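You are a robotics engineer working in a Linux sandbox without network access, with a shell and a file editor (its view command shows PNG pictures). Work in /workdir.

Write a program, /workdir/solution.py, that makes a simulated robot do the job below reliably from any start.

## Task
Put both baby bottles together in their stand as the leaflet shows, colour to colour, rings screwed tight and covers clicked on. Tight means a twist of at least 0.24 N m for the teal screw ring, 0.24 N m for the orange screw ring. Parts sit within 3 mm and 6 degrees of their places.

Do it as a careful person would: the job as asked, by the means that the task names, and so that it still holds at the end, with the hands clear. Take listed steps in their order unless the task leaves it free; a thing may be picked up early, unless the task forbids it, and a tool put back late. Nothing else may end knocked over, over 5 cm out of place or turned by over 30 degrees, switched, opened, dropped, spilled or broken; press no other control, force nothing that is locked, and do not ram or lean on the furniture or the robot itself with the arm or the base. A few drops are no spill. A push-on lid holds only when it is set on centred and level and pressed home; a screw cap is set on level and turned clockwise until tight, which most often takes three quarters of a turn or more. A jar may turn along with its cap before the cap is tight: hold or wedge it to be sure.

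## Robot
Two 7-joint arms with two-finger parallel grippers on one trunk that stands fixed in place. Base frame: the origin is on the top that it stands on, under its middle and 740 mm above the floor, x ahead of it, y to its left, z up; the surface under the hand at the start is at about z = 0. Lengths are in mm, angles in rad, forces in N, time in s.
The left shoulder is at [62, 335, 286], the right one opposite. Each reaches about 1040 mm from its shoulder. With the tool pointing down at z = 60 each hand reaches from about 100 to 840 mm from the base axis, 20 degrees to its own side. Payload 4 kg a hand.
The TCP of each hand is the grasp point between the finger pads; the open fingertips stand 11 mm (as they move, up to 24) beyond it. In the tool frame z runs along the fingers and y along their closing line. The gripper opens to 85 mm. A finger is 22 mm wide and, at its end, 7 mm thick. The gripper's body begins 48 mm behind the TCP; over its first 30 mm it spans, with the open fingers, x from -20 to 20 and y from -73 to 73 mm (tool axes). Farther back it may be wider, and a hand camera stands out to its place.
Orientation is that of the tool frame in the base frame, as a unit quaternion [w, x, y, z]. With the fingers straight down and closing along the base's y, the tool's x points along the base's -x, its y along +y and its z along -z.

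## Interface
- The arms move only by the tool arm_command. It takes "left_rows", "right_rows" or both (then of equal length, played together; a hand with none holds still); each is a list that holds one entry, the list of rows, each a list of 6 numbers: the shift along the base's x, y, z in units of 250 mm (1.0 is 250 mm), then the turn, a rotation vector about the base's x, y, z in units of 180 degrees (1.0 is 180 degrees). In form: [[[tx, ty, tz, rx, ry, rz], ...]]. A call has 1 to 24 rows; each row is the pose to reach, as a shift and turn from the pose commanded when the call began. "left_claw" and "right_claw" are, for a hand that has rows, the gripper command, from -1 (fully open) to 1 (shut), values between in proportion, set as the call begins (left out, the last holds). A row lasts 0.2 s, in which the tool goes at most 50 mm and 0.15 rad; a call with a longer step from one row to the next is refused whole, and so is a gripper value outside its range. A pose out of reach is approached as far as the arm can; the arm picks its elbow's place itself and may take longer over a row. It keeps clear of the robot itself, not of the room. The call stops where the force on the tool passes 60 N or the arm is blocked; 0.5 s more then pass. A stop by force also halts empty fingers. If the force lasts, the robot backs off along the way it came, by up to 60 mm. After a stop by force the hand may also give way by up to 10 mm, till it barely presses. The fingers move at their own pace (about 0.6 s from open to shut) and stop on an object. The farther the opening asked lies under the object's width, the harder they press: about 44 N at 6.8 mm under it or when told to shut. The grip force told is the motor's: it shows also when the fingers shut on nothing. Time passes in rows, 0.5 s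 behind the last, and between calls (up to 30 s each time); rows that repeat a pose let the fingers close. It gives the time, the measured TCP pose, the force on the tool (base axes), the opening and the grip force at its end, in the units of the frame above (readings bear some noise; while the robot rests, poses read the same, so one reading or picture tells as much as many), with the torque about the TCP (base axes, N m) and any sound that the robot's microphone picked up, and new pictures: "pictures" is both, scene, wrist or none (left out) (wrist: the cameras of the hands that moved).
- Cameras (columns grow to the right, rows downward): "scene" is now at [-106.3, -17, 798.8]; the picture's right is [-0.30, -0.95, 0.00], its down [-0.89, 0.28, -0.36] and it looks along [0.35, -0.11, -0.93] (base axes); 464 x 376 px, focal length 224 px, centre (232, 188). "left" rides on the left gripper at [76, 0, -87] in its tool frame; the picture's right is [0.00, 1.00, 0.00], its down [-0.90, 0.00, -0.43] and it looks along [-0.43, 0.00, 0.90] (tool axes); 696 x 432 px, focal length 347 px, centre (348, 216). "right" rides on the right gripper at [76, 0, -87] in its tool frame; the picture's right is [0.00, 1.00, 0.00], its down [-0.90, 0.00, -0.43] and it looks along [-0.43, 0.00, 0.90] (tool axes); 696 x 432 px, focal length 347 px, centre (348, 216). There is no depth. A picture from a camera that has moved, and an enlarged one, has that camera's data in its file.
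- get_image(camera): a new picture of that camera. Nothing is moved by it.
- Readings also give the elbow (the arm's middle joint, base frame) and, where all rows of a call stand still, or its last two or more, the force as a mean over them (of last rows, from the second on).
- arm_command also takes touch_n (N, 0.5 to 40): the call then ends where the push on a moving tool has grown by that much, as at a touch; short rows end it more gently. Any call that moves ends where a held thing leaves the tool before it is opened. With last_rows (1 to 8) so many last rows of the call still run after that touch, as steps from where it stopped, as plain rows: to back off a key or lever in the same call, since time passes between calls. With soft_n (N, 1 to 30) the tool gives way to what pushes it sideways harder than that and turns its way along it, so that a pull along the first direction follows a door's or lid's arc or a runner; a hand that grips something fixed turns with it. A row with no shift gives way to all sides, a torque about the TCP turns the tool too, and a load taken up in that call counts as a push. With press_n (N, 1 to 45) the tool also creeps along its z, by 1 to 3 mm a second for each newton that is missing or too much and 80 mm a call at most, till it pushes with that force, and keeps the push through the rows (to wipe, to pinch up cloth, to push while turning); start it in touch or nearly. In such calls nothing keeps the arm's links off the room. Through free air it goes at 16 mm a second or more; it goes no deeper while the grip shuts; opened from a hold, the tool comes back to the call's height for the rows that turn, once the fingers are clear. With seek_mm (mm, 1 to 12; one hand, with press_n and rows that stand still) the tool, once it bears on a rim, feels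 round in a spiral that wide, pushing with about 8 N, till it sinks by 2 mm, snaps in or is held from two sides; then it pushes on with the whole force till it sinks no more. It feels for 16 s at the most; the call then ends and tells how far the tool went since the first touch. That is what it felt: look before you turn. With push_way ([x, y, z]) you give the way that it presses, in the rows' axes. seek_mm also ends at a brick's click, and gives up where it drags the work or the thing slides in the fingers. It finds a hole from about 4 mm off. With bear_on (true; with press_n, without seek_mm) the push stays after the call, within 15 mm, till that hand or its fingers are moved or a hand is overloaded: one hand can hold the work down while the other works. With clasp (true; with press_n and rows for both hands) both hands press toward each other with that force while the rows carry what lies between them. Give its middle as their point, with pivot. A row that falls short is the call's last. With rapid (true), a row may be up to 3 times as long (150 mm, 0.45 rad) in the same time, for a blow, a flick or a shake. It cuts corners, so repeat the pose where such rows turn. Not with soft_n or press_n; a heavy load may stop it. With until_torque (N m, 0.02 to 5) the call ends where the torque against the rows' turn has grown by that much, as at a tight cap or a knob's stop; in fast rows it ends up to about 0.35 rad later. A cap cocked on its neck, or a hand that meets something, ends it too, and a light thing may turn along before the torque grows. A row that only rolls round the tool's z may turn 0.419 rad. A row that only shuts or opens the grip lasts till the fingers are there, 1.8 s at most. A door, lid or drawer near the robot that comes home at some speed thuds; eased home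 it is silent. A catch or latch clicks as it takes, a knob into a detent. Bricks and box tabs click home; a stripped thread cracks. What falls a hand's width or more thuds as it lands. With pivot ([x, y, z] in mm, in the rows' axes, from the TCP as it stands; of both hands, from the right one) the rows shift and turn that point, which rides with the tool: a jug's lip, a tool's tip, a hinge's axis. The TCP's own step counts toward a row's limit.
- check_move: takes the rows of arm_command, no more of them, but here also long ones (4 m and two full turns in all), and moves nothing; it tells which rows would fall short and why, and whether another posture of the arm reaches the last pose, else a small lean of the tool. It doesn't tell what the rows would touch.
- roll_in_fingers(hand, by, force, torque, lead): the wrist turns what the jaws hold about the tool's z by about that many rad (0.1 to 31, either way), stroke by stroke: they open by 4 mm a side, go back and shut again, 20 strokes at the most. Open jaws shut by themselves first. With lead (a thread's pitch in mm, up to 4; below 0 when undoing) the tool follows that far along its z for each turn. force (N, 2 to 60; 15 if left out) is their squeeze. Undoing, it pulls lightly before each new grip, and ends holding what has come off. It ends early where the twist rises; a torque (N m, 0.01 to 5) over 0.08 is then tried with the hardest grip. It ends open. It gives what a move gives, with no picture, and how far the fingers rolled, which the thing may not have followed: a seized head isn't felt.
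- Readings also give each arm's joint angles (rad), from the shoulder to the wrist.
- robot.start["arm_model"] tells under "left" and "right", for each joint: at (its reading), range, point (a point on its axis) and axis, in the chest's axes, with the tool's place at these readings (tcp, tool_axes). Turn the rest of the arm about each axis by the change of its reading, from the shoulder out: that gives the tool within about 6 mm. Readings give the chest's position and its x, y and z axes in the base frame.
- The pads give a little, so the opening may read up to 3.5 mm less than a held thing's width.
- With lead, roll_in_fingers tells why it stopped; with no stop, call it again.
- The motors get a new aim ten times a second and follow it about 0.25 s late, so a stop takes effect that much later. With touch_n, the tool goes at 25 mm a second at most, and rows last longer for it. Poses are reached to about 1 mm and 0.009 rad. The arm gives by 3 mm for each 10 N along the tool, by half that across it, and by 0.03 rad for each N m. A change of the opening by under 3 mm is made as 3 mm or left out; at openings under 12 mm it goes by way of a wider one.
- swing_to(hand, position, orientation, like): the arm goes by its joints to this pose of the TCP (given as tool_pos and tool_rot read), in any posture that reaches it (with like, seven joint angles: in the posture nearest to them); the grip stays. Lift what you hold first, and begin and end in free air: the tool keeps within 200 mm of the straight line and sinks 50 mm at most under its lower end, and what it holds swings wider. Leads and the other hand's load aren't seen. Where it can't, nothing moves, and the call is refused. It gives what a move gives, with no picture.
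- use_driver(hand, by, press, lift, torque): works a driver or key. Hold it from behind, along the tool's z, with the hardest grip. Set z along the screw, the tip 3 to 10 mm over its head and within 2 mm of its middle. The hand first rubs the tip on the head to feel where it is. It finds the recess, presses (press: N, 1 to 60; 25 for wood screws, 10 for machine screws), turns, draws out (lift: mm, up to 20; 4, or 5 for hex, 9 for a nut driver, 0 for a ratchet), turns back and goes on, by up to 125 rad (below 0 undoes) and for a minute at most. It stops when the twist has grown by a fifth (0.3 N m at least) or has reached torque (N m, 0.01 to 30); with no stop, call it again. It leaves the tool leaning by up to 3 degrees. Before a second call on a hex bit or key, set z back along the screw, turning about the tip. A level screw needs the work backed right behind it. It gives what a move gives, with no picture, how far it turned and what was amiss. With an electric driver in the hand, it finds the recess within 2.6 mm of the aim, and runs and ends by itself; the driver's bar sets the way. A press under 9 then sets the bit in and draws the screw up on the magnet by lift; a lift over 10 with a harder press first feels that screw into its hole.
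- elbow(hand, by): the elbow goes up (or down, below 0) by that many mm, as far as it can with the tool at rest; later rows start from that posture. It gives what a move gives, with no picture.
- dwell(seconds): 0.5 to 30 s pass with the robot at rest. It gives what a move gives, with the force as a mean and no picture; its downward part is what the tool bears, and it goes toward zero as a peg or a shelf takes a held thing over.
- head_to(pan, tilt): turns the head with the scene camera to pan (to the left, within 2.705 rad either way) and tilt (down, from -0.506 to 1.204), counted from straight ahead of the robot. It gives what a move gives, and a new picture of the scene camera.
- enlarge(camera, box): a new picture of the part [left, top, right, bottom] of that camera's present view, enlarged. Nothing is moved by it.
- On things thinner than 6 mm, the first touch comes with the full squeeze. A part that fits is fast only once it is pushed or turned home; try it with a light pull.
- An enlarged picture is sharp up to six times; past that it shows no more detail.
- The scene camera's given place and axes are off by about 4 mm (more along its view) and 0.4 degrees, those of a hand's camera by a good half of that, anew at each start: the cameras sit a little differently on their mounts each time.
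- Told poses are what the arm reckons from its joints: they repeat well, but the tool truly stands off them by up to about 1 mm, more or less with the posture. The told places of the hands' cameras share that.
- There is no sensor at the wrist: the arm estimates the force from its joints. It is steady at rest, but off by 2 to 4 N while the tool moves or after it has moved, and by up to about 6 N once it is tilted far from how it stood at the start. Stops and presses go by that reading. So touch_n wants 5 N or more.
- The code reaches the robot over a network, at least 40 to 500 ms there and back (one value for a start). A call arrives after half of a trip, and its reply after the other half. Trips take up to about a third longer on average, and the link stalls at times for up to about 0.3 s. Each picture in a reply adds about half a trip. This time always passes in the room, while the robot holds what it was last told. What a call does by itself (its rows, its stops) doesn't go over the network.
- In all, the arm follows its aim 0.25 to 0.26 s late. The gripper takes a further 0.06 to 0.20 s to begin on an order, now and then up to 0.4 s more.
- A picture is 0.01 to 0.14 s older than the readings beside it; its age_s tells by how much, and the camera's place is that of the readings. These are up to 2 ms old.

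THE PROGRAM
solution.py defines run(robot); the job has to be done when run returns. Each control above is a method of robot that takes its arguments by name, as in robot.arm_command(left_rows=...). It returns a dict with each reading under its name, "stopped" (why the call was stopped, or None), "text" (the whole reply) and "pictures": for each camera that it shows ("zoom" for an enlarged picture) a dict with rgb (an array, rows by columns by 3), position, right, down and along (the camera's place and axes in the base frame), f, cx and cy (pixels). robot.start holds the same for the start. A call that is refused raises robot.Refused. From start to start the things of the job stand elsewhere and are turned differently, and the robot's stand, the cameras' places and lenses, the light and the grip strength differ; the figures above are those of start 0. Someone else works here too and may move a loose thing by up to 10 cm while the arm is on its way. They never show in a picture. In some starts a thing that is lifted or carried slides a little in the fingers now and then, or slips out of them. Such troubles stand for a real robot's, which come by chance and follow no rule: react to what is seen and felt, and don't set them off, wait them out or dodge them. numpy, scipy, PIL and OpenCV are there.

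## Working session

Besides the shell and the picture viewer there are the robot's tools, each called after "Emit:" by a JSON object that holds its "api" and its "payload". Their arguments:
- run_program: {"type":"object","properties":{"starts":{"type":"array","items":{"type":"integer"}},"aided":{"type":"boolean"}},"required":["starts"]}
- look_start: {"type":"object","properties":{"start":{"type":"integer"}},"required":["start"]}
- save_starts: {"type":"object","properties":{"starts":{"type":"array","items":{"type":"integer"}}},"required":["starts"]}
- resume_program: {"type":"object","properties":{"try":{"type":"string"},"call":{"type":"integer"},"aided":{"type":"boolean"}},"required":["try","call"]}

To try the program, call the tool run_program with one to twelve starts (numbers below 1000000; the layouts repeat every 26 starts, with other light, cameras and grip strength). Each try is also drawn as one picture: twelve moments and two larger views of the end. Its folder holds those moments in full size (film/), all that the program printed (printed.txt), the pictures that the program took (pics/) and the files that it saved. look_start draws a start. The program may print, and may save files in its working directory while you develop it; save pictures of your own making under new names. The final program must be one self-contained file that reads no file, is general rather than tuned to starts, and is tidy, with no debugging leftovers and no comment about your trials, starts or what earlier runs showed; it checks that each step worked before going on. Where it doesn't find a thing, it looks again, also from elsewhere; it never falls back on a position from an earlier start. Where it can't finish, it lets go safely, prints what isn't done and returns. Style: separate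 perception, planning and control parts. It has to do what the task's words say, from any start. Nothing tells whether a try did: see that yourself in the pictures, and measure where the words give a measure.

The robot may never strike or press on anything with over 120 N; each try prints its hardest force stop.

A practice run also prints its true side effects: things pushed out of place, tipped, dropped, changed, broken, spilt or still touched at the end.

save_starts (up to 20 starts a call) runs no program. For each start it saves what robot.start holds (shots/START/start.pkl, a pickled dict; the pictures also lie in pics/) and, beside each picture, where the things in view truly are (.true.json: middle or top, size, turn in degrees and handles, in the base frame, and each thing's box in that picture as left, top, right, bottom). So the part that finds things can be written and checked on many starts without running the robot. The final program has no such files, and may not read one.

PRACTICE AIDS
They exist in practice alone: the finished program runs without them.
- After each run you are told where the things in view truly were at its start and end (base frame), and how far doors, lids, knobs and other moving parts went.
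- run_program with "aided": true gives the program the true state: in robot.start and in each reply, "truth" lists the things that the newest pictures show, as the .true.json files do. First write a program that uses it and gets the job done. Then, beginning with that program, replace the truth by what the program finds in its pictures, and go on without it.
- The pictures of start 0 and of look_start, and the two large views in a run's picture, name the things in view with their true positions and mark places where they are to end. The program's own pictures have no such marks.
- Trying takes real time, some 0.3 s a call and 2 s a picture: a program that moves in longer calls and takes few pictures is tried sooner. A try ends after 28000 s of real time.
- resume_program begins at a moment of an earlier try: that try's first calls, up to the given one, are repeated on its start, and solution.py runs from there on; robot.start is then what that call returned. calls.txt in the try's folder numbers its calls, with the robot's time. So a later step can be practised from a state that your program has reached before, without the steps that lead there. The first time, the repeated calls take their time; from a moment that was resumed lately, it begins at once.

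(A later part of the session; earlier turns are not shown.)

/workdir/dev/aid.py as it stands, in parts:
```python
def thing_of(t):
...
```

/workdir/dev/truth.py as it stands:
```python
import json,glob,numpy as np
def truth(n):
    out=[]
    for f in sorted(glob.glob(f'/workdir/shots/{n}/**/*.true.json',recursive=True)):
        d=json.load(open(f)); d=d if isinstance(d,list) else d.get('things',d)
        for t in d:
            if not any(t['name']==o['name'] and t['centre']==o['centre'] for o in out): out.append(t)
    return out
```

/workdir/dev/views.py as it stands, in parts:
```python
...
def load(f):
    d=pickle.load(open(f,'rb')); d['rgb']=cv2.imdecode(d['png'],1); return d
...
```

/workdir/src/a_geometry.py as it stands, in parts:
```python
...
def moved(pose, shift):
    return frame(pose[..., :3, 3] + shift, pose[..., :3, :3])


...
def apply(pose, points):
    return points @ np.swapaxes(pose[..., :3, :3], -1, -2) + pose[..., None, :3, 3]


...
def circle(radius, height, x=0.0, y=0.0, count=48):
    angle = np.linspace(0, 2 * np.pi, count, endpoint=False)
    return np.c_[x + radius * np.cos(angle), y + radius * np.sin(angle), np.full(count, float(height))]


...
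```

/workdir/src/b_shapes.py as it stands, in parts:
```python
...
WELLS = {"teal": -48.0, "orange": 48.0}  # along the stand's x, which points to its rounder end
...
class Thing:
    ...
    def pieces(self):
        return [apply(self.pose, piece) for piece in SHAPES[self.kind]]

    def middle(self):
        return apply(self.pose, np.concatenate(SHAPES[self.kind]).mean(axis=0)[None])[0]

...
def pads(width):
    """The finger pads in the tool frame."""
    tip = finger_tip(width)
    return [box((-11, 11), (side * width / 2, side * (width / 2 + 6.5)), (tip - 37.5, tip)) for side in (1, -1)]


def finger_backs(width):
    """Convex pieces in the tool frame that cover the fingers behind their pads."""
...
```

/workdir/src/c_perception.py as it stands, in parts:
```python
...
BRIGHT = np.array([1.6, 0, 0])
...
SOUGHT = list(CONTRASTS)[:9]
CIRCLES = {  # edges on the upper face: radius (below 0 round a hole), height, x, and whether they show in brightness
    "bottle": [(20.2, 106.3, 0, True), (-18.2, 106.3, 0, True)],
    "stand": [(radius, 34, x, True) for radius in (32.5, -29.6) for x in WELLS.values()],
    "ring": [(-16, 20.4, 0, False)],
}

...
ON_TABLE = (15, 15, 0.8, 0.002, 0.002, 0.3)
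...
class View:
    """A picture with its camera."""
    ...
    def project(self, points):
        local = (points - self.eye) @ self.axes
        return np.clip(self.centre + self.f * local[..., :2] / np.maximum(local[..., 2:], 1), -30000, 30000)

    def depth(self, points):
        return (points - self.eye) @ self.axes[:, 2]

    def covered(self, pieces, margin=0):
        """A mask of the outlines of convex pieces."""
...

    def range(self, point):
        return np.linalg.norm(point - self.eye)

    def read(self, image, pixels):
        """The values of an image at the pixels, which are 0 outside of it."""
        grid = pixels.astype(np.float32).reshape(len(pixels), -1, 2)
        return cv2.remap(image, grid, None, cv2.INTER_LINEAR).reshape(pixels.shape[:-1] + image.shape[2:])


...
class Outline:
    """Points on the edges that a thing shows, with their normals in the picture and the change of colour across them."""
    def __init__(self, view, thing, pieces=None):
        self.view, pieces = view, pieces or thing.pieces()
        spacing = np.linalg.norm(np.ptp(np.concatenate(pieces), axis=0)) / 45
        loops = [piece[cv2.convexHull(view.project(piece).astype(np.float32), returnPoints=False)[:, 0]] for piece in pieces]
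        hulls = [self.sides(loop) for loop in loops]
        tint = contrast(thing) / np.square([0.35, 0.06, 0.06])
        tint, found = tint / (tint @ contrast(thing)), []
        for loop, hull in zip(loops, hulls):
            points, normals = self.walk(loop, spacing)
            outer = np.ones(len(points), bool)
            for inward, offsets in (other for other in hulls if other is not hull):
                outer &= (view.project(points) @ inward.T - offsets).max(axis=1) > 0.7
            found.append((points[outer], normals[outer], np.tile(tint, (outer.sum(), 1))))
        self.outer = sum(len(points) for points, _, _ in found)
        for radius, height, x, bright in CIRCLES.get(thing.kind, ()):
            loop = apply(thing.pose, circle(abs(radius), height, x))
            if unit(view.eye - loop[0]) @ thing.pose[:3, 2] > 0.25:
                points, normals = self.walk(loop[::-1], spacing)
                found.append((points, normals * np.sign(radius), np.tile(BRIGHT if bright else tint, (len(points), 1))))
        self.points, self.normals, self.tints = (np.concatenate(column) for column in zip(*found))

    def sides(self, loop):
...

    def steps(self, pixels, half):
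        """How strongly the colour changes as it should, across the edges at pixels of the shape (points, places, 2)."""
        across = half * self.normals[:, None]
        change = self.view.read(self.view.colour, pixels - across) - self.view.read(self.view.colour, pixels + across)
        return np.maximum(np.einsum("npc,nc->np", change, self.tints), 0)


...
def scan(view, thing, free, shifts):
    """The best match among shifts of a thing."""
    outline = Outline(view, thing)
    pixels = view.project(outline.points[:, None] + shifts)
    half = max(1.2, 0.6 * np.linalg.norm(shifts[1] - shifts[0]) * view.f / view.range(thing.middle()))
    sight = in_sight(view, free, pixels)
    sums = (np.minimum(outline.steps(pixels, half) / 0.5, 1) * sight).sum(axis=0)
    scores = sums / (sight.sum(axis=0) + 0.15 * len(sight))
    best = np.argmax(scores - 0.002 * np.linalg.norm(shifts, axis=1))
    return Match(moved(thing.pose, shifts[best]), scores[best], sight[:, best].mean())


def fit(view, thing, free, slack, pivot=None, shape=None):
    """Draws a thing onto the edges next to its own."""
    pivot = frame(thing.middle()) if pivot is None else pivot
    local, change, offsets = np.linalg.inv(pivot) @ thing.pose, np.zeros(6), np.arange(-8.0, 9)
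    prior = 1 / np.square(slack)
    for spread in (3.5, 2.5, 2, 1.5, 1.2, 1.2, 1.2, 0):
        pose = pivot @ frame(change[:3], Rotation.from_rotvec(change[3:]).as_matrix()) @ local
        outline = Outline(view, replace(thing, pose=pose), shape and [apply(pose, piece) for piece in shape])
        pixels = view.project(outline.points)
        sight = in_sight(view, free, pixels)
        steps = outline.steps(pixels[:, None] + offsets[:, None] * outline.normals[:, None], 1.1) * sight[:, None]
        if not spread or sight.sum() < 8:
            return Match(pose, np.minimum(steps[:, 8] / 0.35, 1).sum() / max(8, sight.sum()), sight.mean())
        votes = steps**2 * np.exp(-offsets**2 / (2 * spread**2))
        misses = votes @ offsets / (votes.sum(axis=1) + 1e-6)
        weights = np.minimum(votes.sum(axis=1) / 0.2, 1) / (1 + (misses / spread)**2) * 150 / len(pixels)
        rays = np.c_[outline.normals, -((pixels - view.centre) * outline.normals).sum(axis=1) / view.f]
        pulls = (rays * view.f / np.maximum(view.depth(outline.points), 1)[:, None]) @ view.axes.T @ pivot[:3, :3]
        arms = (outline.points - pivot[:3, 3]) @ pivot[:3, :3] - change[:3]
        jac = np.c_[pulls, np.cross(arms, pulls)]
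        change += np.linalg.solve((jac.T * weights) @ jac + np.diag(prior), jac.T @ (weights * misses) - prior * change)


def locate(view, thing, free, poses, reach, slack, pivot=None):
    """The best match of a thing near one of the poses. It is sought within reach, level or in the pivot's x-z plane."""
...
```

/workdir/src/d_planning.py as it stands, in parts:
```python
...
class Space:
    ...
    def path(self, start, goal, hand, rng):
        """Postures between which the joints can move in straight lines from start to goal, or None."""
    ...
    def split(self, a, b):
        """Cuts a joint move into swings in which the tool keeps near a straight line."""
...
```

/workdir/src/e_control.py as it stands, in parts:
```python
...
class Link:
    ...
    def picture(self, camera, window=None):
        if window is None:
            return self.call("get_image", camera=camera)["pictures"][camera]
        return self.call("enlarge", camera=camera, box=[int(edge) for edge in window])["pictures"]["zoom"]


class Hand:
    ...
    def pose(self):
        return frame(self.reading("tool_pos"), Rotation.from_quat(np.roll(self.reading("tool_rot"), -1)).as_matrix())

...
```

```bash
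cd /workdir; for f in offline views t_disc t_cal aid aid_eyes; do echo "#### $f"; cat dev/$f.py; done; cat dev/aid_survey.txt dev/build_aid.py
```

```text
#### offline
import sys,glob,pickle,time,json,numpy as np
sys.path.insert(0,'/workdir/dev')
from truth import truth
for f in sorted(glob.glob('/workdir/src/[abcd]_*.py')): exec(compile(open(f).read(),f,'exec'))
exec(open('/workdir/dev/aid.py').read())
def setup(n):
    st=pickle.load(open(f'/workdir/shots/{n}/start.pkl','rb'))
    arms={s:ArmModel(st['arm_model'][s],st['chest position']) for s in('left','right')}
    w=World(); w.things=[thing_of(t) for t in truth(n)]
    if len(w.all('holder'))==1:
        h=w.all('holder')[0].pose[:3,3]; x={240:960,140:860,960:240,860:140}.get(int(h[0]))
        if x: w.things.append(Thing('holder',frame([x,h[1],0])))
    lf=w.all('leaflet')[0]; nrm=lf.pose[:3,1]
    w.edges=[(nrm,lf.pose[:3,3]@nrm+135,True)]
    Q={s:np.array(st[s+'_joint angles']) for s in arms}
    return st,arms,w,Q,Planner(arms,w,lambda s:Q[s])
LOG=[]
#### views
import sys,pickle,glob,cv2,numpy as np
def load(f):
    d=pickle.load(open(f,'rb')); d['rgb']=cv2.imdecode(d['png'],1); return d
if __name__=='__main__':
    run=sys.argv[1]; fs=sorted(glob.glob(f'/workdir/runs/{run}/view*.pkl'))
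    if len(sys.argv)==2:
        for f in fs:
            d=pickle.load(open(f,'rb')); print(f[-7:-4],d['clock'],d['where'],d.get('side'),d.get('width'),d.get('load'),d['tool'][:3,3].round() if 'tool' in d else '')
    else:
        cols=int(sys.argv[2]); sc=float(sys.argv[3]); ims=[]
        for k in sys.argv[4:]:
            d=load(fs[int(k)]); im=cv2.resize(d['rgb'][...,::-1],None,fx=sc,fy=sc,interpolation=cv2.INTER_AREA); cv2.putText(im,f"{k} {d['where']} {d['clock']}",(3,14),0,0.5,(0,255,255),1); ims.append(im)
        h=max(i.shape[0] for i in ims); w=max(i.shape[1] for i in ims); M=np.zeros((-(-len(ims)//cols)*h,cols*w,3),np.uint8)
        for k,i in enumerate(ims): r,c=divmod(k,cols); M[r*h:r*h+i.shape[0],c*w:c*w+i.shape[1]]=i
        cv2.imwrite('/workdir/view/v.png',M)
#### t_disc
import sys; sys.path.insert(0,'/workdir/dev')
from offline import *
from views import load
MAST_PIECES = sleeve([(0, 0, 0), (10, 0, 100), (-85, 0, 440.0)], [55, 60, 28])
def draw(im,v,t,col):
    o=Outline(v,t)
    for p in v.project(o.points): cv2.circle(im,(int(round(p[0]*4)),int(round(p[1]*4))),2,col,-1,shift=2)
verbose='-v' in sys.argv; ROWS=[]
for run in [a for a in sys.argv[1:] if a[0]!='-']:
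    st=pickle.load(open(f'/workdir/runs/{run}/start.pkl','rb')); arms={s:ArmModel(st['arm_model'][s],st['chest position']) for s in('left','right')}
    d=load(f'/workdir/runs/{run}/view000.pkl'); v=View(d); rb=MAST_PIECES+[p for s in arms for p in arms[s].pieces(d['Q'][s])]; v.robot=rb
    W=World(); Eyes(W).room(v); T=[thing_of(t) for t in d['truth'] if 'leaflet' not in t['name']]
    d=load(f'/workdir/runs/{run}/view001.pkl'); v=View(d); v.robot=rb; LOG.clear(); t0=time.process_time()
    F=discover(v,W.table,W.things); dt=time.process_time()-t0
    def near(t): 
        c=[(np.linalg.norm(t.middle()-u.middle()),i) for i,u in enumerate(T) if u.kind==t.kind and (u.colour==t.colour or t.kind=='bottle')]; return min(c) if c else (999,0)
    ok=[near(t)[1] for t in F if near(t)[0]<20]
    print(run,round(dt,1),'missed',[(str(u),u.middle()[:2].round().tolist()) for i,u in enumerate(T) if i not in ok],'false',[(str(t),t.middle()[:2].round().tolist(),round(tilt_of(t.pose),1)) for t in F if near(t)[0]>=20],'wrong',[(str(t),str(T[near(t)[1]])) for t in F if near(t)[0]<20 and (t.colour!=T[near(t)[1]].colour or np.abs(t.pose-T[near(t)[1]].pose)[:3,2 if t.kind!='stand' else 0].max()>0.15)],'maxerr',round(max(near(t)[0] for t in F if near(t)[0]<20),1))
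    for t,m,usual,cl in LOG: ROWS.append((t.kind,t.colour if t.kind!='bottle' else None,usual,near(t)[0]<20 and usual,m.score,m.shown,cl))
    if verbose:
        for t,m,usual,cl in LOG: print('  ',t,t.middle()[:2].round(),usual,round(m.score,2),round(m.shown,2),round(cl,2),round(near(t)[0]))
    im=np.ascontiguousarray(d['rgb'][...,::-1])
    for t in F: draw(im,v,t,(0,255,0))
    cv2.imwrite(f'/workdir/view/{run[-2:]}.png',im)
for k in sorted({r[:2] for r in ROWS},key=str):
    f=lambda sel:' '.join(f'{r[4]:.2f}/{r[6]:.1f}' for r in sel)
    R=[r for r in ROWS if r[:2]==k]
    print(k,'TRUE',f(sorted([r for r in R if r[3]],key=lambda r:r[4])[:4]),'maxcol',round(max([r[6] for r in R if r[3]]+[0]),1),'| FALSE',f(sorted([r for r in R if not r[3] and r[2]],key=lambda r:-r[4])[:4]),'| tipped',f(sorted([r for r in R if not r[2]],key=lambda r:-r[4])[:3]))
#### t_cal
import sys; sys.path.insert(0,'/workdir/dev')
from offline import *
from views import load
np.set_printoptions(precision=2,suppress=True,linewidth=200)
def cal(d,tool,width):
    v=View(d); free=1-v.covered([apply(tool,p) for p in finger_backs(width)],2)
    th=Thing('fingers',tool)
    import offline; offline.SHAPES['fingers']=pads(width)
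    m=locate(v,th,free,[tool],0.1,(3,3,3,.001,.001,.001),tool) if 0 else None
    m=max((fit(v,replace(th,pose=tool@frame([x,y,0])),free,(3,3,3,.001,.001,.001),tool) for x in(0,) for y in (-1.5,0,1.5)),key=Match.worth)
    m=fit(v,replace(th,pose=m.pose),free,(3,3,3,.001,.001,.001),tool)
    return (np.linalg.inv(tool)@m.pose)[:3,3],m.score,m.shown
R=[]
for n in range(40):
    st=pickle.load(open(f'shots/{n}/start.pkl','rb'))
    for s in('left','right'):
        tool=frame(st[s+'_tool_pos'],Rotation.from_quat(np.roll(st[s+'_tool_rot'],-1)).as_matrix()); c=cal(st['pictures'][s],tool,85); R.append(np.r_[c[0],c[1],c[2]])
R=np.array(R); g=R[:,3]>0.6; print(g.sum(),R[g].mean(0),R[g].std(0),np.percentile(R[:,3],[10,50,90]))
for run in ('024_start3','020_start1','023_start3','023_start8','024_start8'):
    for s in('left','right'):
        o=[]
        for f in sorted(glob.glob(f'/workdir/runs/{run}/view*.pkl')):
            d=load(f)
            if d.get('side')==s and not d['load'] and d['width']>40: o.append(np.r_[d['width'],cal(d,d['tool'],d['width'])[0],cal(d,d['tool'],d['width'])[1]])
        o=np.array(o); print(run,s,len(o),np.median(o[:,1:4],0),o[:,1:4].std(0))
        if run=='024_start3' and s=='right': print(o[np.argsort(o[:,0])].T)
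#### aid
def thing_of(t):
    n=t['name']; c=np.array(t['centre'],float); yaw=np.radians(t['yaw']); tl=np.radians(t['tilt'])
    kind=[k for s,k in (('leaflet','leaflet'),('stand','stand'),('holder','holder'),('vent','vent'),('teat','teat'),('ring','ring'),('cover','cover'),('star','bottle')) if s in n][0]
    colour='teal' if 'teal' in n else 'orange' if 'orange' in n else None
    H={'leaflet':265,'stand':34,'holder':66,'vent':106,'teat':35.7,'ring':20.4,'cover':47,'bottle':106.3}[kind]
    if kind in('leaflet','stand'): return Thing(kind,frame(c*(1,1,0),rot_about(Z,yaw)))
    ax=Z
    if kind=='vent' and t['tilt']>60: ax=np.array([np.sin(tl)*np.sin(yaw),-np.sin(tl)*np.cos(yaw),np.cos(tl)])
    p=c-ax*H/2
    if abs(p[2])<1.2 and t['tilt']<2: p[2]=0
    return Thing(kind,along(p,ax),colour)
#### aid_eyes
import pickle
LOG=[]
class AV:
    def __init__(s,**k): s.__dict__.update(k)
class Eyes:
    def __init__(s,world): s.world=world; s.n=0
    def save(s,pic,**k):
        d={a:b for a,b in pic.items() if a!='rgb'}; d['png']=cv2.imencode('.png',pic['rgb'])[1]; d.update(k); d['truth']=JOB.link.readings.get('truth')
        d['things']=[(t.kind,t.colour,t.well,t.pose) for t in s.world.things]
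        d['clock']=JOB.link.readings['clock']
        pickle.dump(d,open('view%03d.pkl'%s.n,'wb')); s.n+=1
    def hand_view(s,pic,side,pose,width):
        import inspect
        h=JOB.hands[side]
        s.save(pic,side=side,tool=pose,width=width,load=h.load and (h.load.kind,h.load.colour),hold=h.hold,where=inspect.stack()[2].function,line=inspect.stack()[2].lineno)
        return AV(truth=[thing_of(t) for t in JOB.link.readings['truth']],raw=JOB.link.readings['truth'])
    def match(s,view,part,r=130):
        c=[(np.linalg.norm(t.middle()-part.middle()),i) for i,t in enumerate(view.truth) if t.kind==part.kind and t.colour==part.colour]
        return min(c)[1] if c and min(c)[0]<r else None
    def review(s,view):
        seen=[]
        for part in s.world.things:
            if part.well or any(h.load is part for h in JOB.hands.values()): continue
            i=s.match(view,part,60)
            if i is not None:
                t=view.truth[i]
                if part.kind in('vent','stand','leaflet') or view.raw[i]['tilt']>20: part.pose=t.pose
                else: part.pose=frame(t.pose[:3,3],part.pose[:3,:3])
                if view.raw[i]['tilt']>20 and part.kind!='vent': DEBUG('TIPPED',view.raw[i])
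                seen.append(part); view.truth[i]=Thing('x',t.pose)
        for t,raw in zip(view.truth,view.raw):
            if t.kind in ORDER+('holder','stand') and t.middle()[2]<56 and raw['foot_top_z'][0]<3:
                c=[p for p in s.world.all(t.kind) if p.colour==t.colour and p not in seen and not p.well and np.linalg.norm(p.middle()-t.middle())<130 and not any(h.load is p for h in JOB.hands.values())]
                if c: DEBUG('MOVED',raw); c[0].pose=t.pose; seen.append(c[0])
                elif not any(p.kind==t.kind and np.linalg.norm(p.middle()-t.middle())<60 for p in s.world.things): DEBUG('NEW',raw); s.world.things.append(t); seen.append(t)
        return seen+[p for p in s.world.things if p.well]
    def in_hand(s,view,part,tool):
        H={'vent':106,'teat':35.7,'ring':20.4,'cover':47,'bottle':106.3}[part.kind]
        mid=apply(part.pose,H/2*Z[None])[0]
        c=[(np.linalg.norm(mid-r['centre']),k) for k,(t,r) in enumerate(zip(view.truth,view.raw)) if t.kind==part.kind]
        if not c or min(c)[0]>25: return False
        r=view.raw[min(c)[1]]; d=r['centre']-mid
        if np.linalg.norm(d)>2.2 or abs(np.radians(r['tilt'])-tilt_of(part.pose))>0.06: DEBUG('inhand',part,(d@tool[:3,:3]).round(1),r['tilt'],round(np.degrees(tilt_of(part.pose))))
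        part.pose=moved(part.pose,d); return True
    def on_stand(s,view,well):
        st=s.world.all('stand')[0]; i=s.match(view,st,200)
        if i is not None:
            new=view.truth[i].pose
            if distance(new,st.pose)>3: DEBUG('STAND MOVED',view.raw[i])
            for p in s.world.things:
                if p.well: p.pose=new@np.linalg.inv(st.pose)@p.pose
            st.pose=new
        for p in s.world.mounted(well): s.mounted(view,p)
        return True
    def mounted(s,view,part):
        i=s.match(view,part,25)
        if i is not None:
            part.pose=view.truth[i].pose@turn(Y,np.radians(view.raw[i]['tilt']))
            import inspect
            if inspect.stack()[1].function!='on_stand': DEBUG('mounted',part,view.raw[i]['centre'],view.raw[i]['tilt'],view.raw[i]['yaw'],[r['yaw'] for r in view.raw if part.well+' star' in r['name']])
    def survey(self):
        global JOB; JOB=self
        st=self.link.robot.start
        self.eyes.save(st['pictures']['scene'],where='start',head=st['head pan, tilt'])
        self.world.things=[thing_of(t) for t in st['truth']]
        lf=self.world.all('leaflet')[0]; nrm=lf.pose[:3,1]
        self.world.edges=[(nrm,lf.pose[:3,3]@nrm+140,True)]
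        for h in self.hands.values():
            self.eyes.save(st['pictures'][h.side],side=h.side,tool=h.pose,width=h.width,load=None,where='start')
        for h in self.hands.values(): self.park(h)
        self.eyes.save(self.link.picture('scene'),where='scene')
        self.eyes.review(AV(truth=[thing_of(t) for t in self.link.readings['truth']],raw=self.link.readings['truth']))
        for x in (40,160,280):
            for y in (20,130,240):
                self.eyes.save(self.link.picture('scene',[x,y,x+155,y+126]),where='tile')
    def find(self,kind,well):
        if not self.world.loose(kind,well):
            for h in self.hands.values():
                if h.joints[3]>1.0 or abs(h.joints[1])>0.2: self.eyes.review(self.look(h))
        if not self.world.loose(kind,well):
            for h in self.hands.values(): self.park(h)
            self.eyes.save(self.link.picture('scene'),where='scene')
            self.eyes.review(AV(truth=[thing_of(t) for t in self.link.readings['truth']],raw=self.link.readings['truth']))
        if not self.world.loose(kind,well): raise Trouble('not found')
        return self.world.loose(kind,well)
    def find_stand(self): pass
r=lambda f:open('/workdir/'+f).read()
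dbg="def DEBUG(*a): print('  [%.0f]'%JOB.link.readings['clock'],*a)\n"
open('/workdir/solution.py','w').write(r('src/a_geometry.py')+r('src/b_shapes.py')+dbg+r('dev/aid.py')+r('dev/aid_eyes.py')+r('src/d_planning.py')+r('src/e_control.py')+r('src/f_job.py').replace('    SURVEY\n',r('dev/aid_survey.txt')))
```

```bash
cd /workdir; python dev/views.py 024_start3 | awk '{print $1,$3,$4,$5,$6,$7}' | tr '\n' ';' | cut -c1-4000; echo; python dev/views.py 024_start3 4 0.55 13 14 15 16 17 18 19 26 27 28 29 30 31 32 33 39
```

```text
000 start None None None ;001 start left 85.0 None [439.;002 start right 85.0 None [;003 scene None None None ;004 tile None None None ;005 tile None None None ;006 tile None None None ;007 tile None None None ;008 tile None None None ;009 tile None None None ;010 tile None None None ;011 tile None None None ;012 tile None None None ;013 take right 60.1 None [;014 take right 60.1 None [;015 take right 38.6 ('bottle', 'teal');016 mount right 38.6 ('bottle', 'teal');017 mount right 38.6 ('bottle', 'teal');018 mount right 38.6 ('bottle', 'teal');019 mount right 54.2 None [658.;020 take right 60.5 None [;021 take right 60.5 None [;022 take right 38.6 ('bottle', 'orange');023 mount right 38.6 ('bottle', 'orange');024 mount right 38.6 ('bottle', 'orange');025 mount right 38.6 ('bottle', 'orange');026 mount right 54.2 None [561.;027 take right 58.5 None [;028 take right 58.5 None [;029 take right 36.3 ('vent', None);030 mount right 36.3 ('vent', None);031 mount right 36.3 ('vent', None);032 mount right 36.3 ('vent', None);033 mount right 52.3 None [654.;034 take right 58.5 None [;035 take right 58.5 None [;036 take right 36.3 ('vent', None);037 mount right 36.3 ('vent', None);038 mount right 36.3 ('vent', None);039 mount right 36.3 ('vent', None);040 mount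 right 52.3 None [558.;041 take right 49.5 None [;042 take right 49.5 None [;043 take right 23.8 ('teat', None);044 mount right 23.8 ('teat', None);045 mount right 23.8 ('teat', None);046 mount right 23.8 ('teat', None);047 mount right 44.1 None [657.;048 take left 49.1 None [;049 take left 49.1 None [;050 take left 23.0 ('teat', None);051 mount left 23.0 ('teat', None);052 mount left 23.0 ('teat', None);053 mount left 23.0 ('teat', None);054 mount left 44.1 None [562.;055 take left 73.3 None [;056 take left 73.3 None [;057 take left 52.3 ('ring', 'teal');058 mount left 52.3 ('ring', 'teal');059 mount left 52.3 ('ring', 'teal');060 mount left 52.3 ('ring', 'teal');061 mount left 67.5 None [658.;062 come_over right 64.4 None [659.;063 screw right 62.4 None [659.;064 around right 70.6 None [;065 around left 71.0 None [637.;066 take right 73.7 None [;067 take right 73.7 None [;068 take right 52.6 ('ring', 'orange');069 mount right 52.6 ('ring', 'orange');070 mount right 52.6 ('ring', 'orange');071 mount right 52.6 ('ring', 'orange');072 mount right 67.1 None [557.;073 come_over left 64.0 None [563.;074 come_over right 64.0 None [562.;075 screw right 62.4 None [565.;076 around left 70.6 None [498.;077 around right 70.6 None [563.;078 take right 73.7 None [460.;079 take right 73.7 None [452.;080 take right 50.7 ('cover', 'teal');081 mount right 50.7 ('cover', 'teal');082 mount right 50.7 ('cover', 'teal');083 mount right 53.4 ('cover', 'teal');084 mount right 67.9 None [660.;085 come_over right 64.0 None [660.;086 take right 73.3 None [599.;087 take right 73.3 None [599.;088 take right 51.1 ('cover', 'orange');089 mount right 51.1 ('cover', 'orange');090 mount right 51.1 ('cover', 'orange');091 mount right 53.8 ('cover', 'orange');092 mount right 67.9 None [564.;093 come_over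 right 64.0 None [564.;
```

View /workdir/view/v.png

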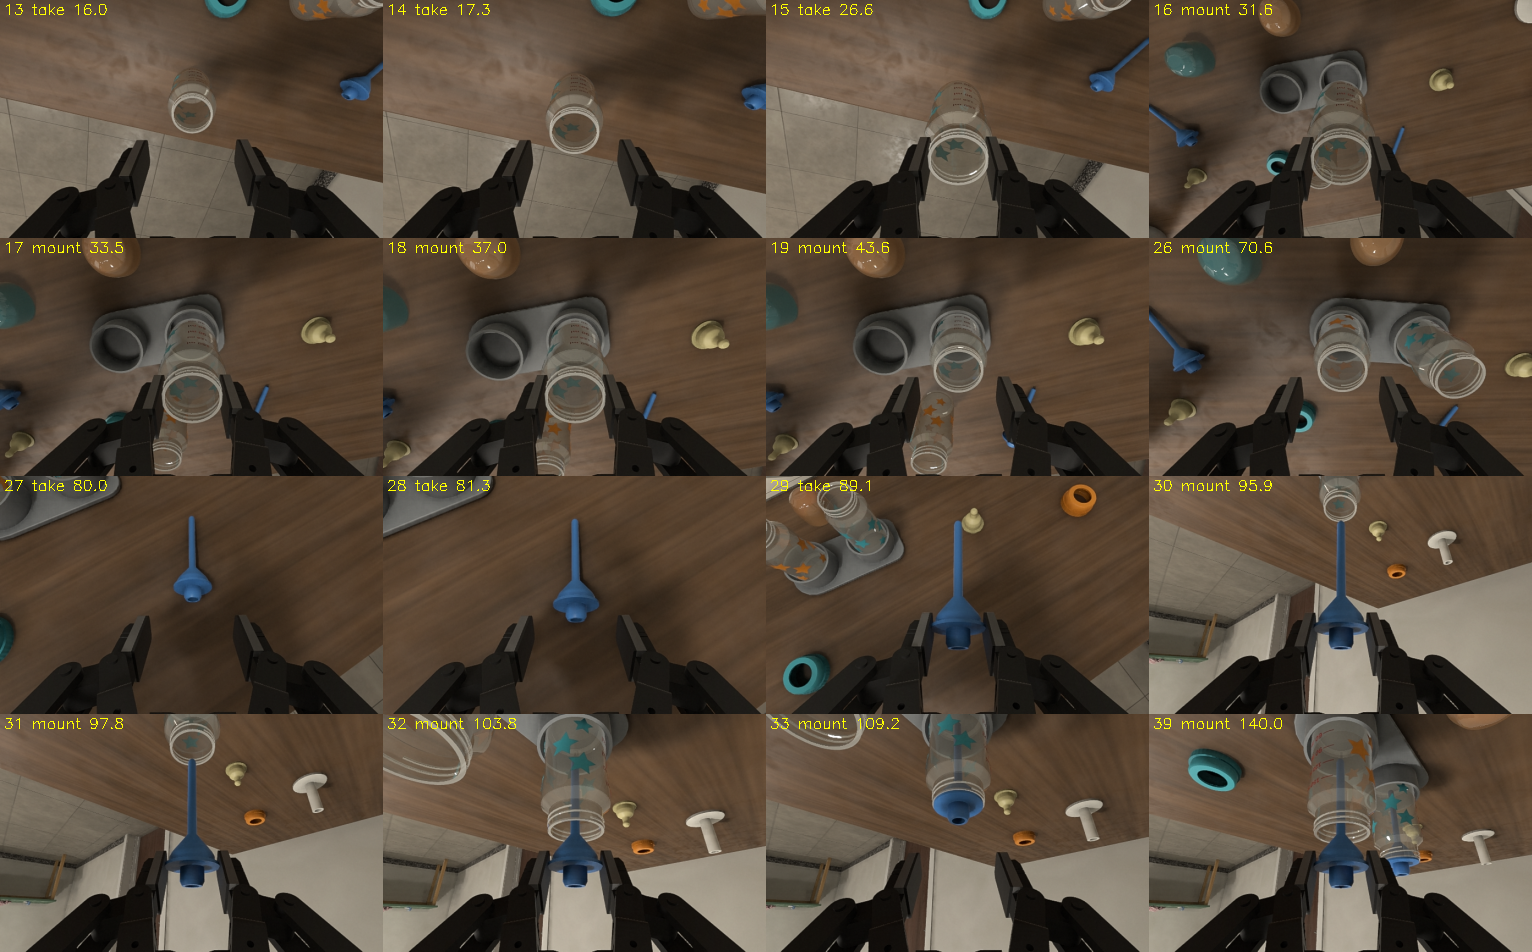

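```bash
cd /workdir; python dev/views.py 024_start3 4 0.55 42 44 45 46 47 58 59 60 61 63 64 65 82 83 84 85
```

```text
(no output)
```

View /workdir/view/v.png

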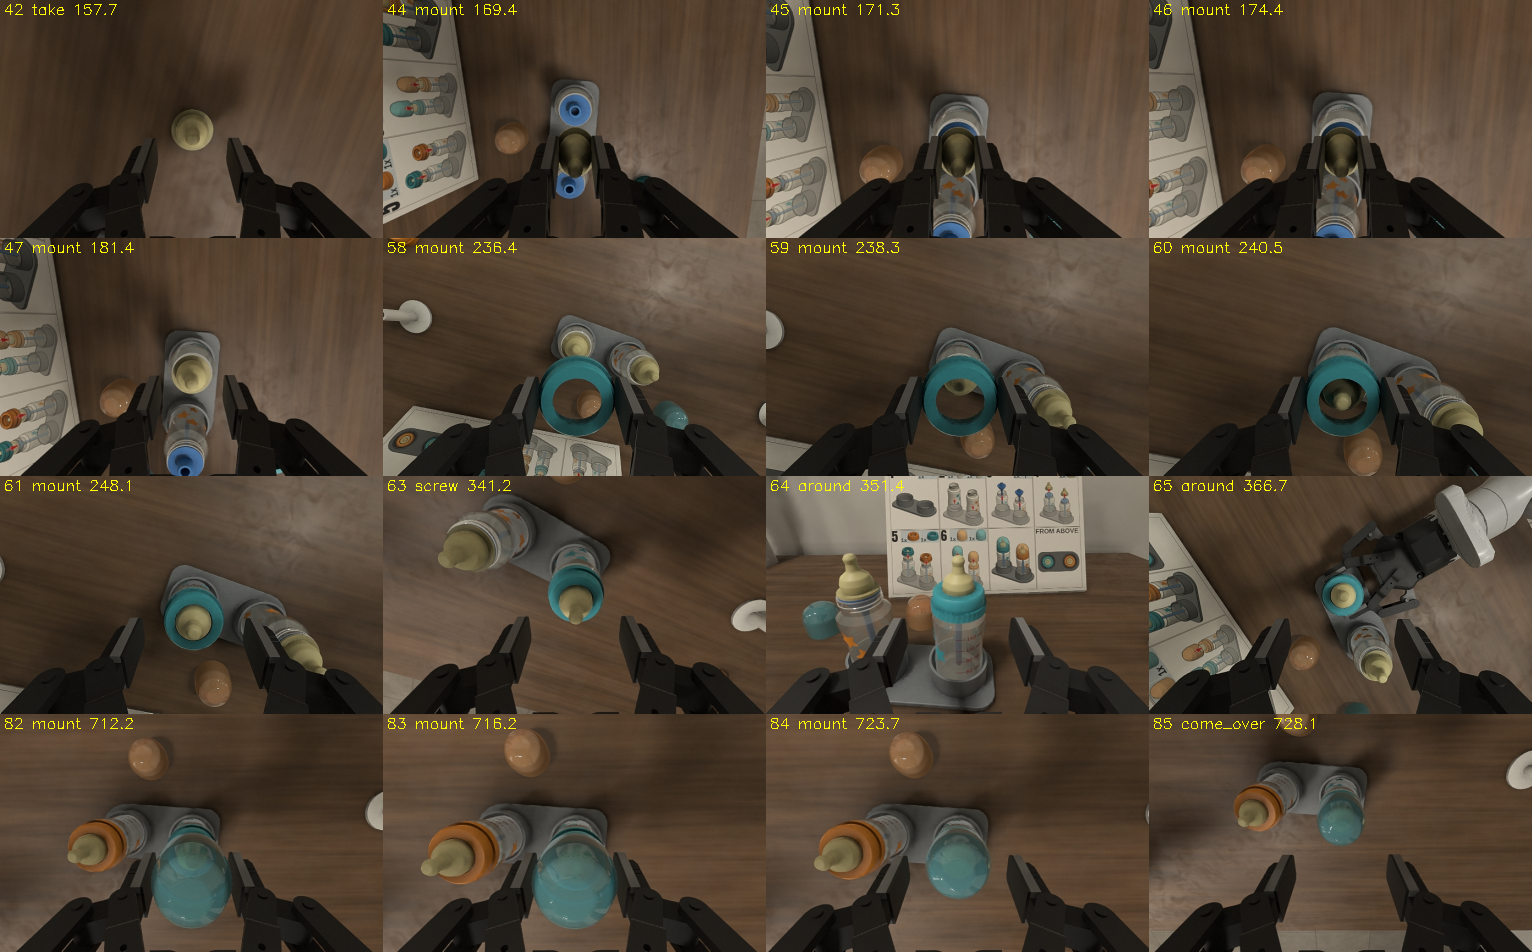

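```bash
cd /workdir; cp src/c_perception.py dev/c_old.py; python - <<'EOF'
s=open('src/c_perception.py').read()
# per-point step widths
s=s.replace('''        self.outer = sum(len(points) for points, _, _ in found)
''','''        outer = sum(len(points) for points, _, _ in found)
''')
s=s.replace('''np.tile(BRIGHT if bright else tint, (len(points), 1))))
        self.points, self.normals, self.tints = (np.concatenate(column) for column in zip(*found))
''','''np.tile(share * tint + BRIGHT, (len(points), 1))))
        self.points, self.normals, self.tints = (np.concatenate(column) for column in zip(*found))
        blur = (np.arange(len(self.points)) < outer) * (3.0 if thing.kind == "bottle" else 0)
        self.halves = np.maximum(1.1, blur * view.f / view.range(thing.middle()))
''')
s=s.replace("for radius, height, x, bright in CIRCLES","for radius, height, x, share in CIRCLES")
s=s.replace('''CIRCLES = {  # edges on the upper face: radius (below 0 round a hole), height, x, and whether they show in brightness
    "bottle": [(20.2, 106.3, 0, True), (-18.2, 106.3, 0, True)],
    "stand": [(radius, 34, x, True) for radius in (32.5, -29.6) for x in WELLS.values()],
    "ring": [(-16, 20.4, 0, False)],
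}''','''CIRCLES = {  # bright edges on the upper face: radius (below 0 round a hole), height, x, and how far they show in colour
    "bottle": [(20.2, 106.3, 0, 0), (-18.2, 106.3, 0, 0)],
    "stand": [(radius, 34, x, 0) for radius in (32.5, -29.6) for x in WELLS.values()],
    "ring": [(-16, 20.4, 0, 1)],
}''')
s=s.replace('''    def steps(self, pixels, half):''','''    def steps(self, pixels, half=0.0):''')
s=s.replace("across = half * self.normals[:, None]","across = (np.maximum(half, self.halves)[:, None] * self.normals)[:, None]")
s=s.replace("outline.normals[:, None], 1.1) * sight","outline.normals[:, None]) * sight")
s=s.replace("half = max(1.2, 0.6 * np.linalg.norm(shifts[1] - shifts[0]) * view.f / view.range(thing.middle()))","half = 0.6 * np.linalg.norm(shifts[1] - shifts[0]) * view.f / view.range(thing.middle())")
open('src/c_perception.py','w').write(s)
EOF
cat > dev/t_wrist.py <<'EOF'
import sys; sys.path.insert(0,'/workdir/dev')
from offline import *
from views import load
np.set_printoptions(precision=2,suppress=True,linewidth=200)
RUNS=('024_start3','020_start1','020_start10','023_start3','023_start8','024_start8','024_start20')
def views(run):
    for f in sorted(glob.glob(f'/workdir/runs/{run}/view*.pkl')):
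        d=load(f); d['n']=int(f[-7:-4])
        if d.get('side'): yield d
def fingers(d): return [apply(d['tool'],p) for p in pads(d['width'])+finger_backs(d['width'])]
def draw(im,v,t,col,shape=None):
    o=Outline(v,t,shape)
    for p in v.project(o.points): cv2.circle(im,(int(round(p[0]*4)),int(round(p[1]*4))),3,col,-1,shift=2)
if __name__=='__main__':
  rng=np.random.default_rng(0); R={}
  for run in RUNS:
    for d in views(run):
        if d['where']!='take' or d['load']: continue
        v=View(d); v.held=fingers(d); T=[thing_of(t) for t in d['truth']]
        for t in T:
            if t.kind=='leaflet' or t.pose[2,3]>6 or v.range(t.middle())>450: continue
            free=v.free([u for u in T if u is not t and u.kind!='leaflet'],t.middle())
            p=moved(t.pose,np.r_[rng.normal(0,4,2),0])
            m=locate(v,replace(t,pose=p),free,[p],14,ON_TABLE)
            e=(replace(t,pose=m.pose).middle()-t.middle())
            if m.shown>0.4: R.setdefault(str(t),[]).append((m.score,m.shown,v.range(t.middle()),np.linalg.norm(e),run,d['n']))
  for k,r in R.items():
    a=np.array([x[:4] for x in r]); print(k,len(r),'score pct',np.percentile(a[:,0],[0,10,50,90]),'err',np.percentile(a[:,3],[50,90,100]))
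    print('     ',[(x[4],x[5],round(x[0],2),round(x[1],2),round(x[2]),round(x[3],1)) for x in sorted(r)[:3]])
EOF
OMP_NUM_THREADS=1 python dev/t_wrist.py 2>&1 | sed 's/np.float64//g'
```

```text
Traceback (most recent call last):
  File "/workdir/dev/t_wrist.py", line 24, in <module>
    m=locate(v,replace(t,pose=p),free,[p],14,ON_TABLE)
  File "/workdir/src/c_perception.py", line 205, in locate
    rough = sorted((scan(view, replace(thing, pose=pose), free, shifts) for pose in poses), key=Match.worth, reverse=True)
  File "/workdir/src/c_perception.py", line 205, in <genexpr>
    rough = sorted((scan(view, replace(thing, pose=pose), free, shifts) for pose in poses), key=Match.worth, reverse=True)
                    ~~~~^^^^^^^^^^^^^^^^^^^^^^^^^^^^^^^^^^^^^^^^^^^^^^^
  File "/workdir/src/c_perception.py", line 170, in scan
    sight = in_sight(view, free, pixels)
  File "/workdir/src/c_perception.py", line 162, in in_sight
    return inside & (view.read(free, pixels) > 0)
                     ~~~~~~~~~^^^^^^^^^^^^^^
  File "/workdir/src/c_perception.py", line 68, in read
    grid = pixels.astype(np.float32).reshape(len(pixels), -1, 2)
ValueError: cannot reshape array of size 0 into shape (0,newaxis,2)
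```

```bash
cd /workdir; python - <<'EOF'
s=open('src/c_perception.py').read()
s=s.replace('''    def range(self, point):''','''    def frames(self, thing):
        """Whether a thing is wholly in front of the camera and some of it in the picture."""
        return self.depth(np.concatenate(thing.pieces())).min() > 15 and self.covered(thing.pieces()).sum() > 100

    def range(self, point):''')
open('src/c_perception.py','w').write(s)
EOF
sed -i 's/or v.range(t.middle())>450: continue/or v.range(t.middle())>450 or not v.frames(t): continue/' dev/t_wrist.py
OMP_NUM_THREADS=1 python dev/t_wrist.py 2>&1 | sed 's/np.float64//g'
```

```text
teal bottle 14 score pct [0.61 0.72 0.83 0.96] err [2.51 4.68 5.4 ]
      [('024_start3', 14, (0.61), (1.0), 186, (2.5)), ('023_start3', 13, (0.71), (1.0), 219, (2.5)), ('024_start3', 13, (0.73), (1.0), 219, (2.8))]
vent 63 score pct [0.17 0.3  0.97 0.99] err [ 2.84  9.83 20.98]
      [('023_start8', 39, (0.17), (1.0), 164, (11.5)), ('023_start8', 43, (0.21), (1.0), 165, (9.9)), ('023_start8', 41, (0.23), (1.0), 165, (11.2))]
teat 58 score pct [0.99 1.   1.   1.  ] err [3.56 5.37 6.16]
      [('024_start3', 34, (0.99), (0.49), 202, (3.6)), ('023_start3', 43, (0.99), (1.0), 408, (5.3)), ('020_start10', 52, (0.99), (1.0), 184, (1.8))]
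orange bottle 46 score pct [0.23 0.31 0.66 0.91] err [ 3.14 14.04 22.49]
      [('024_start20', 27, (0.23), (1.0), 226, (6.2)), ('024_start20', 28, (0.29), (1.0), 196, (14.4)), ('024_start20', 30, (0.29), (1.0), 194, (13.7))]
teal ring 59 score pct [0.84 0.91 0.93 1.  ] err [4.12 5.38 6.43]
      [('020_start10', 46, (0.84), (1.0), 160, (6.1)), ('024_start3', 21, (0.87), (0.87), 271, (4.3)), ('020_start10', 44, (0.88), (1.0), 169, (6.0))]
teal cover 13 score pct [0.34 0.54 0.57 0.92] err [4.98 9.03 9.2 ]
      [('024_start3', 79, (0.34), (1.0), 139, (3.4)), ('024_start3', 78, (0.54), (1.0), 170, (5.0)), ('023_start8', 14, (0.55), (0.69), 239, (8.7))]
holder 20 score pct [0.7  0.72 0.9  1.  ] err [2.15 5.79 5.98]
      [('020_start10', 63, (0.7), (0.81), 235, (5.8)), ('020_start10', 61, (0.71), (0.49), 231, (2.3)), ('023_start8', 32, (0.72), (0.51), 187, (3.1))]
orange ring 19 score pct [0.82 0.86 0.94 0.96] err [3.99 6.35 6.57]
      [('020_start10', 43, (0.82), (0.57), 222, (2.7)), ('024_start3', 67, (0.86), (1.0), 156, (4.3)), ('020_start10', 83, (0.86), (1.0), 154, (6.6))]
orange cover 14 score pct [0.74 0.75 0.92 0.98] err [3.46 6.53 7.41]
      [('020_start1', 78, (0.74), (1.0), 404, (5.0)), ('020_start1', 69, (0.75), (1.0), 408, (5.5)), ('023_start8', 27, (0.76), (1.0), 258, (3.1))]
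stand 6 score pct [0.81 0.81 0.84 0.87] err [0.87 3.35 3.56]
      [('024_start8', 14, (0.81), (0.74), 311, (0.6)), ('023_start8', 14, (0.81), (0.72), 309, (0.8)), ('024_start20', 14, (0.83), (0.67), 296, (3.1))]
```

```bash
cd /workdir; cat > dev/t_show.py <<'EOF'
from t_wrist import *
def crop(im,v,t,size=130,out=390):
    c=v.project(t.middle()[None])[0]; M=np.array([[out/(2*size),0,-(c[0]-size)*out/(2*size)],[0,out/(2*size),-(c[1]-size)*out/(2*size)]])
    return M
def tile(d,v,ts,label='',size=110,out=390,gain=1.5,shapes=None):
    M=crop(None,v,ts[0],size,out); im=cv2.warpAffine(np.clip(d['rgb'][...,::-1]*float(gain),0,255).astype(np.uint8),M,(out,out),flags=cv2.INTER_CUBIC)
    for t,col in zip(ts,[(0,255,0),(0,0,255),(255,255,0)]):
        for p in (v.project(Outline(v,t).points)+0.5)@M[:,:2].T+M[:,2]-0.5: cv2.circle(im,(int(round(p[0]*4)),int(round(p[1]*4))),3,col,-1,shift=2)
    cv2.putText(im,label,(3,14),0,0.5,(0,255,255),1); return im
def sheet(ims,cols=4):
    while len(ims)%cols: ims.append(np.zeros_like(ims[0]))
    cv2.imwrite('/workdir/view/v.png',np.vstack([np.hstack(ims[i:i+cols]) for i in range(0,len(ims),cols)]))
if __name__=='__main__':
    ims=[]
    for a in sys.argv[1:]:
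        run,n,name=a.split(':'); d=load(f'/workdir/runs/{run}/view{int(n):03d}.pkl'); v=View(d); v.held=fingers(d); T=[thing_of(t) for t in d['truth']]
        t=min((t for t in T if name.replace('_',' ') in str(t)),key=lambda t:v.range(t.middle()))
        m=locate(v,t,v.free(),[t.pose],14,ON_TABLE); ims.append(tile(d,v,[replace(t,pose=m.pose)],f'{a} {m.score:.2f}'))
    sheet(ims)
EOF
cd dev; OMP_NUM_THREADS=1 python t_show.py 024_start3:79:teal_cover 024_start3:78:teal_cover 023_start8:14:teal_cover 024_start3:87:orange_cover 023_start8:39:vent 024_start3:14:teal_bottle 024_start3:21:orange_bottle 024_start3:56:teal_ring
```

```text
(no output)
```

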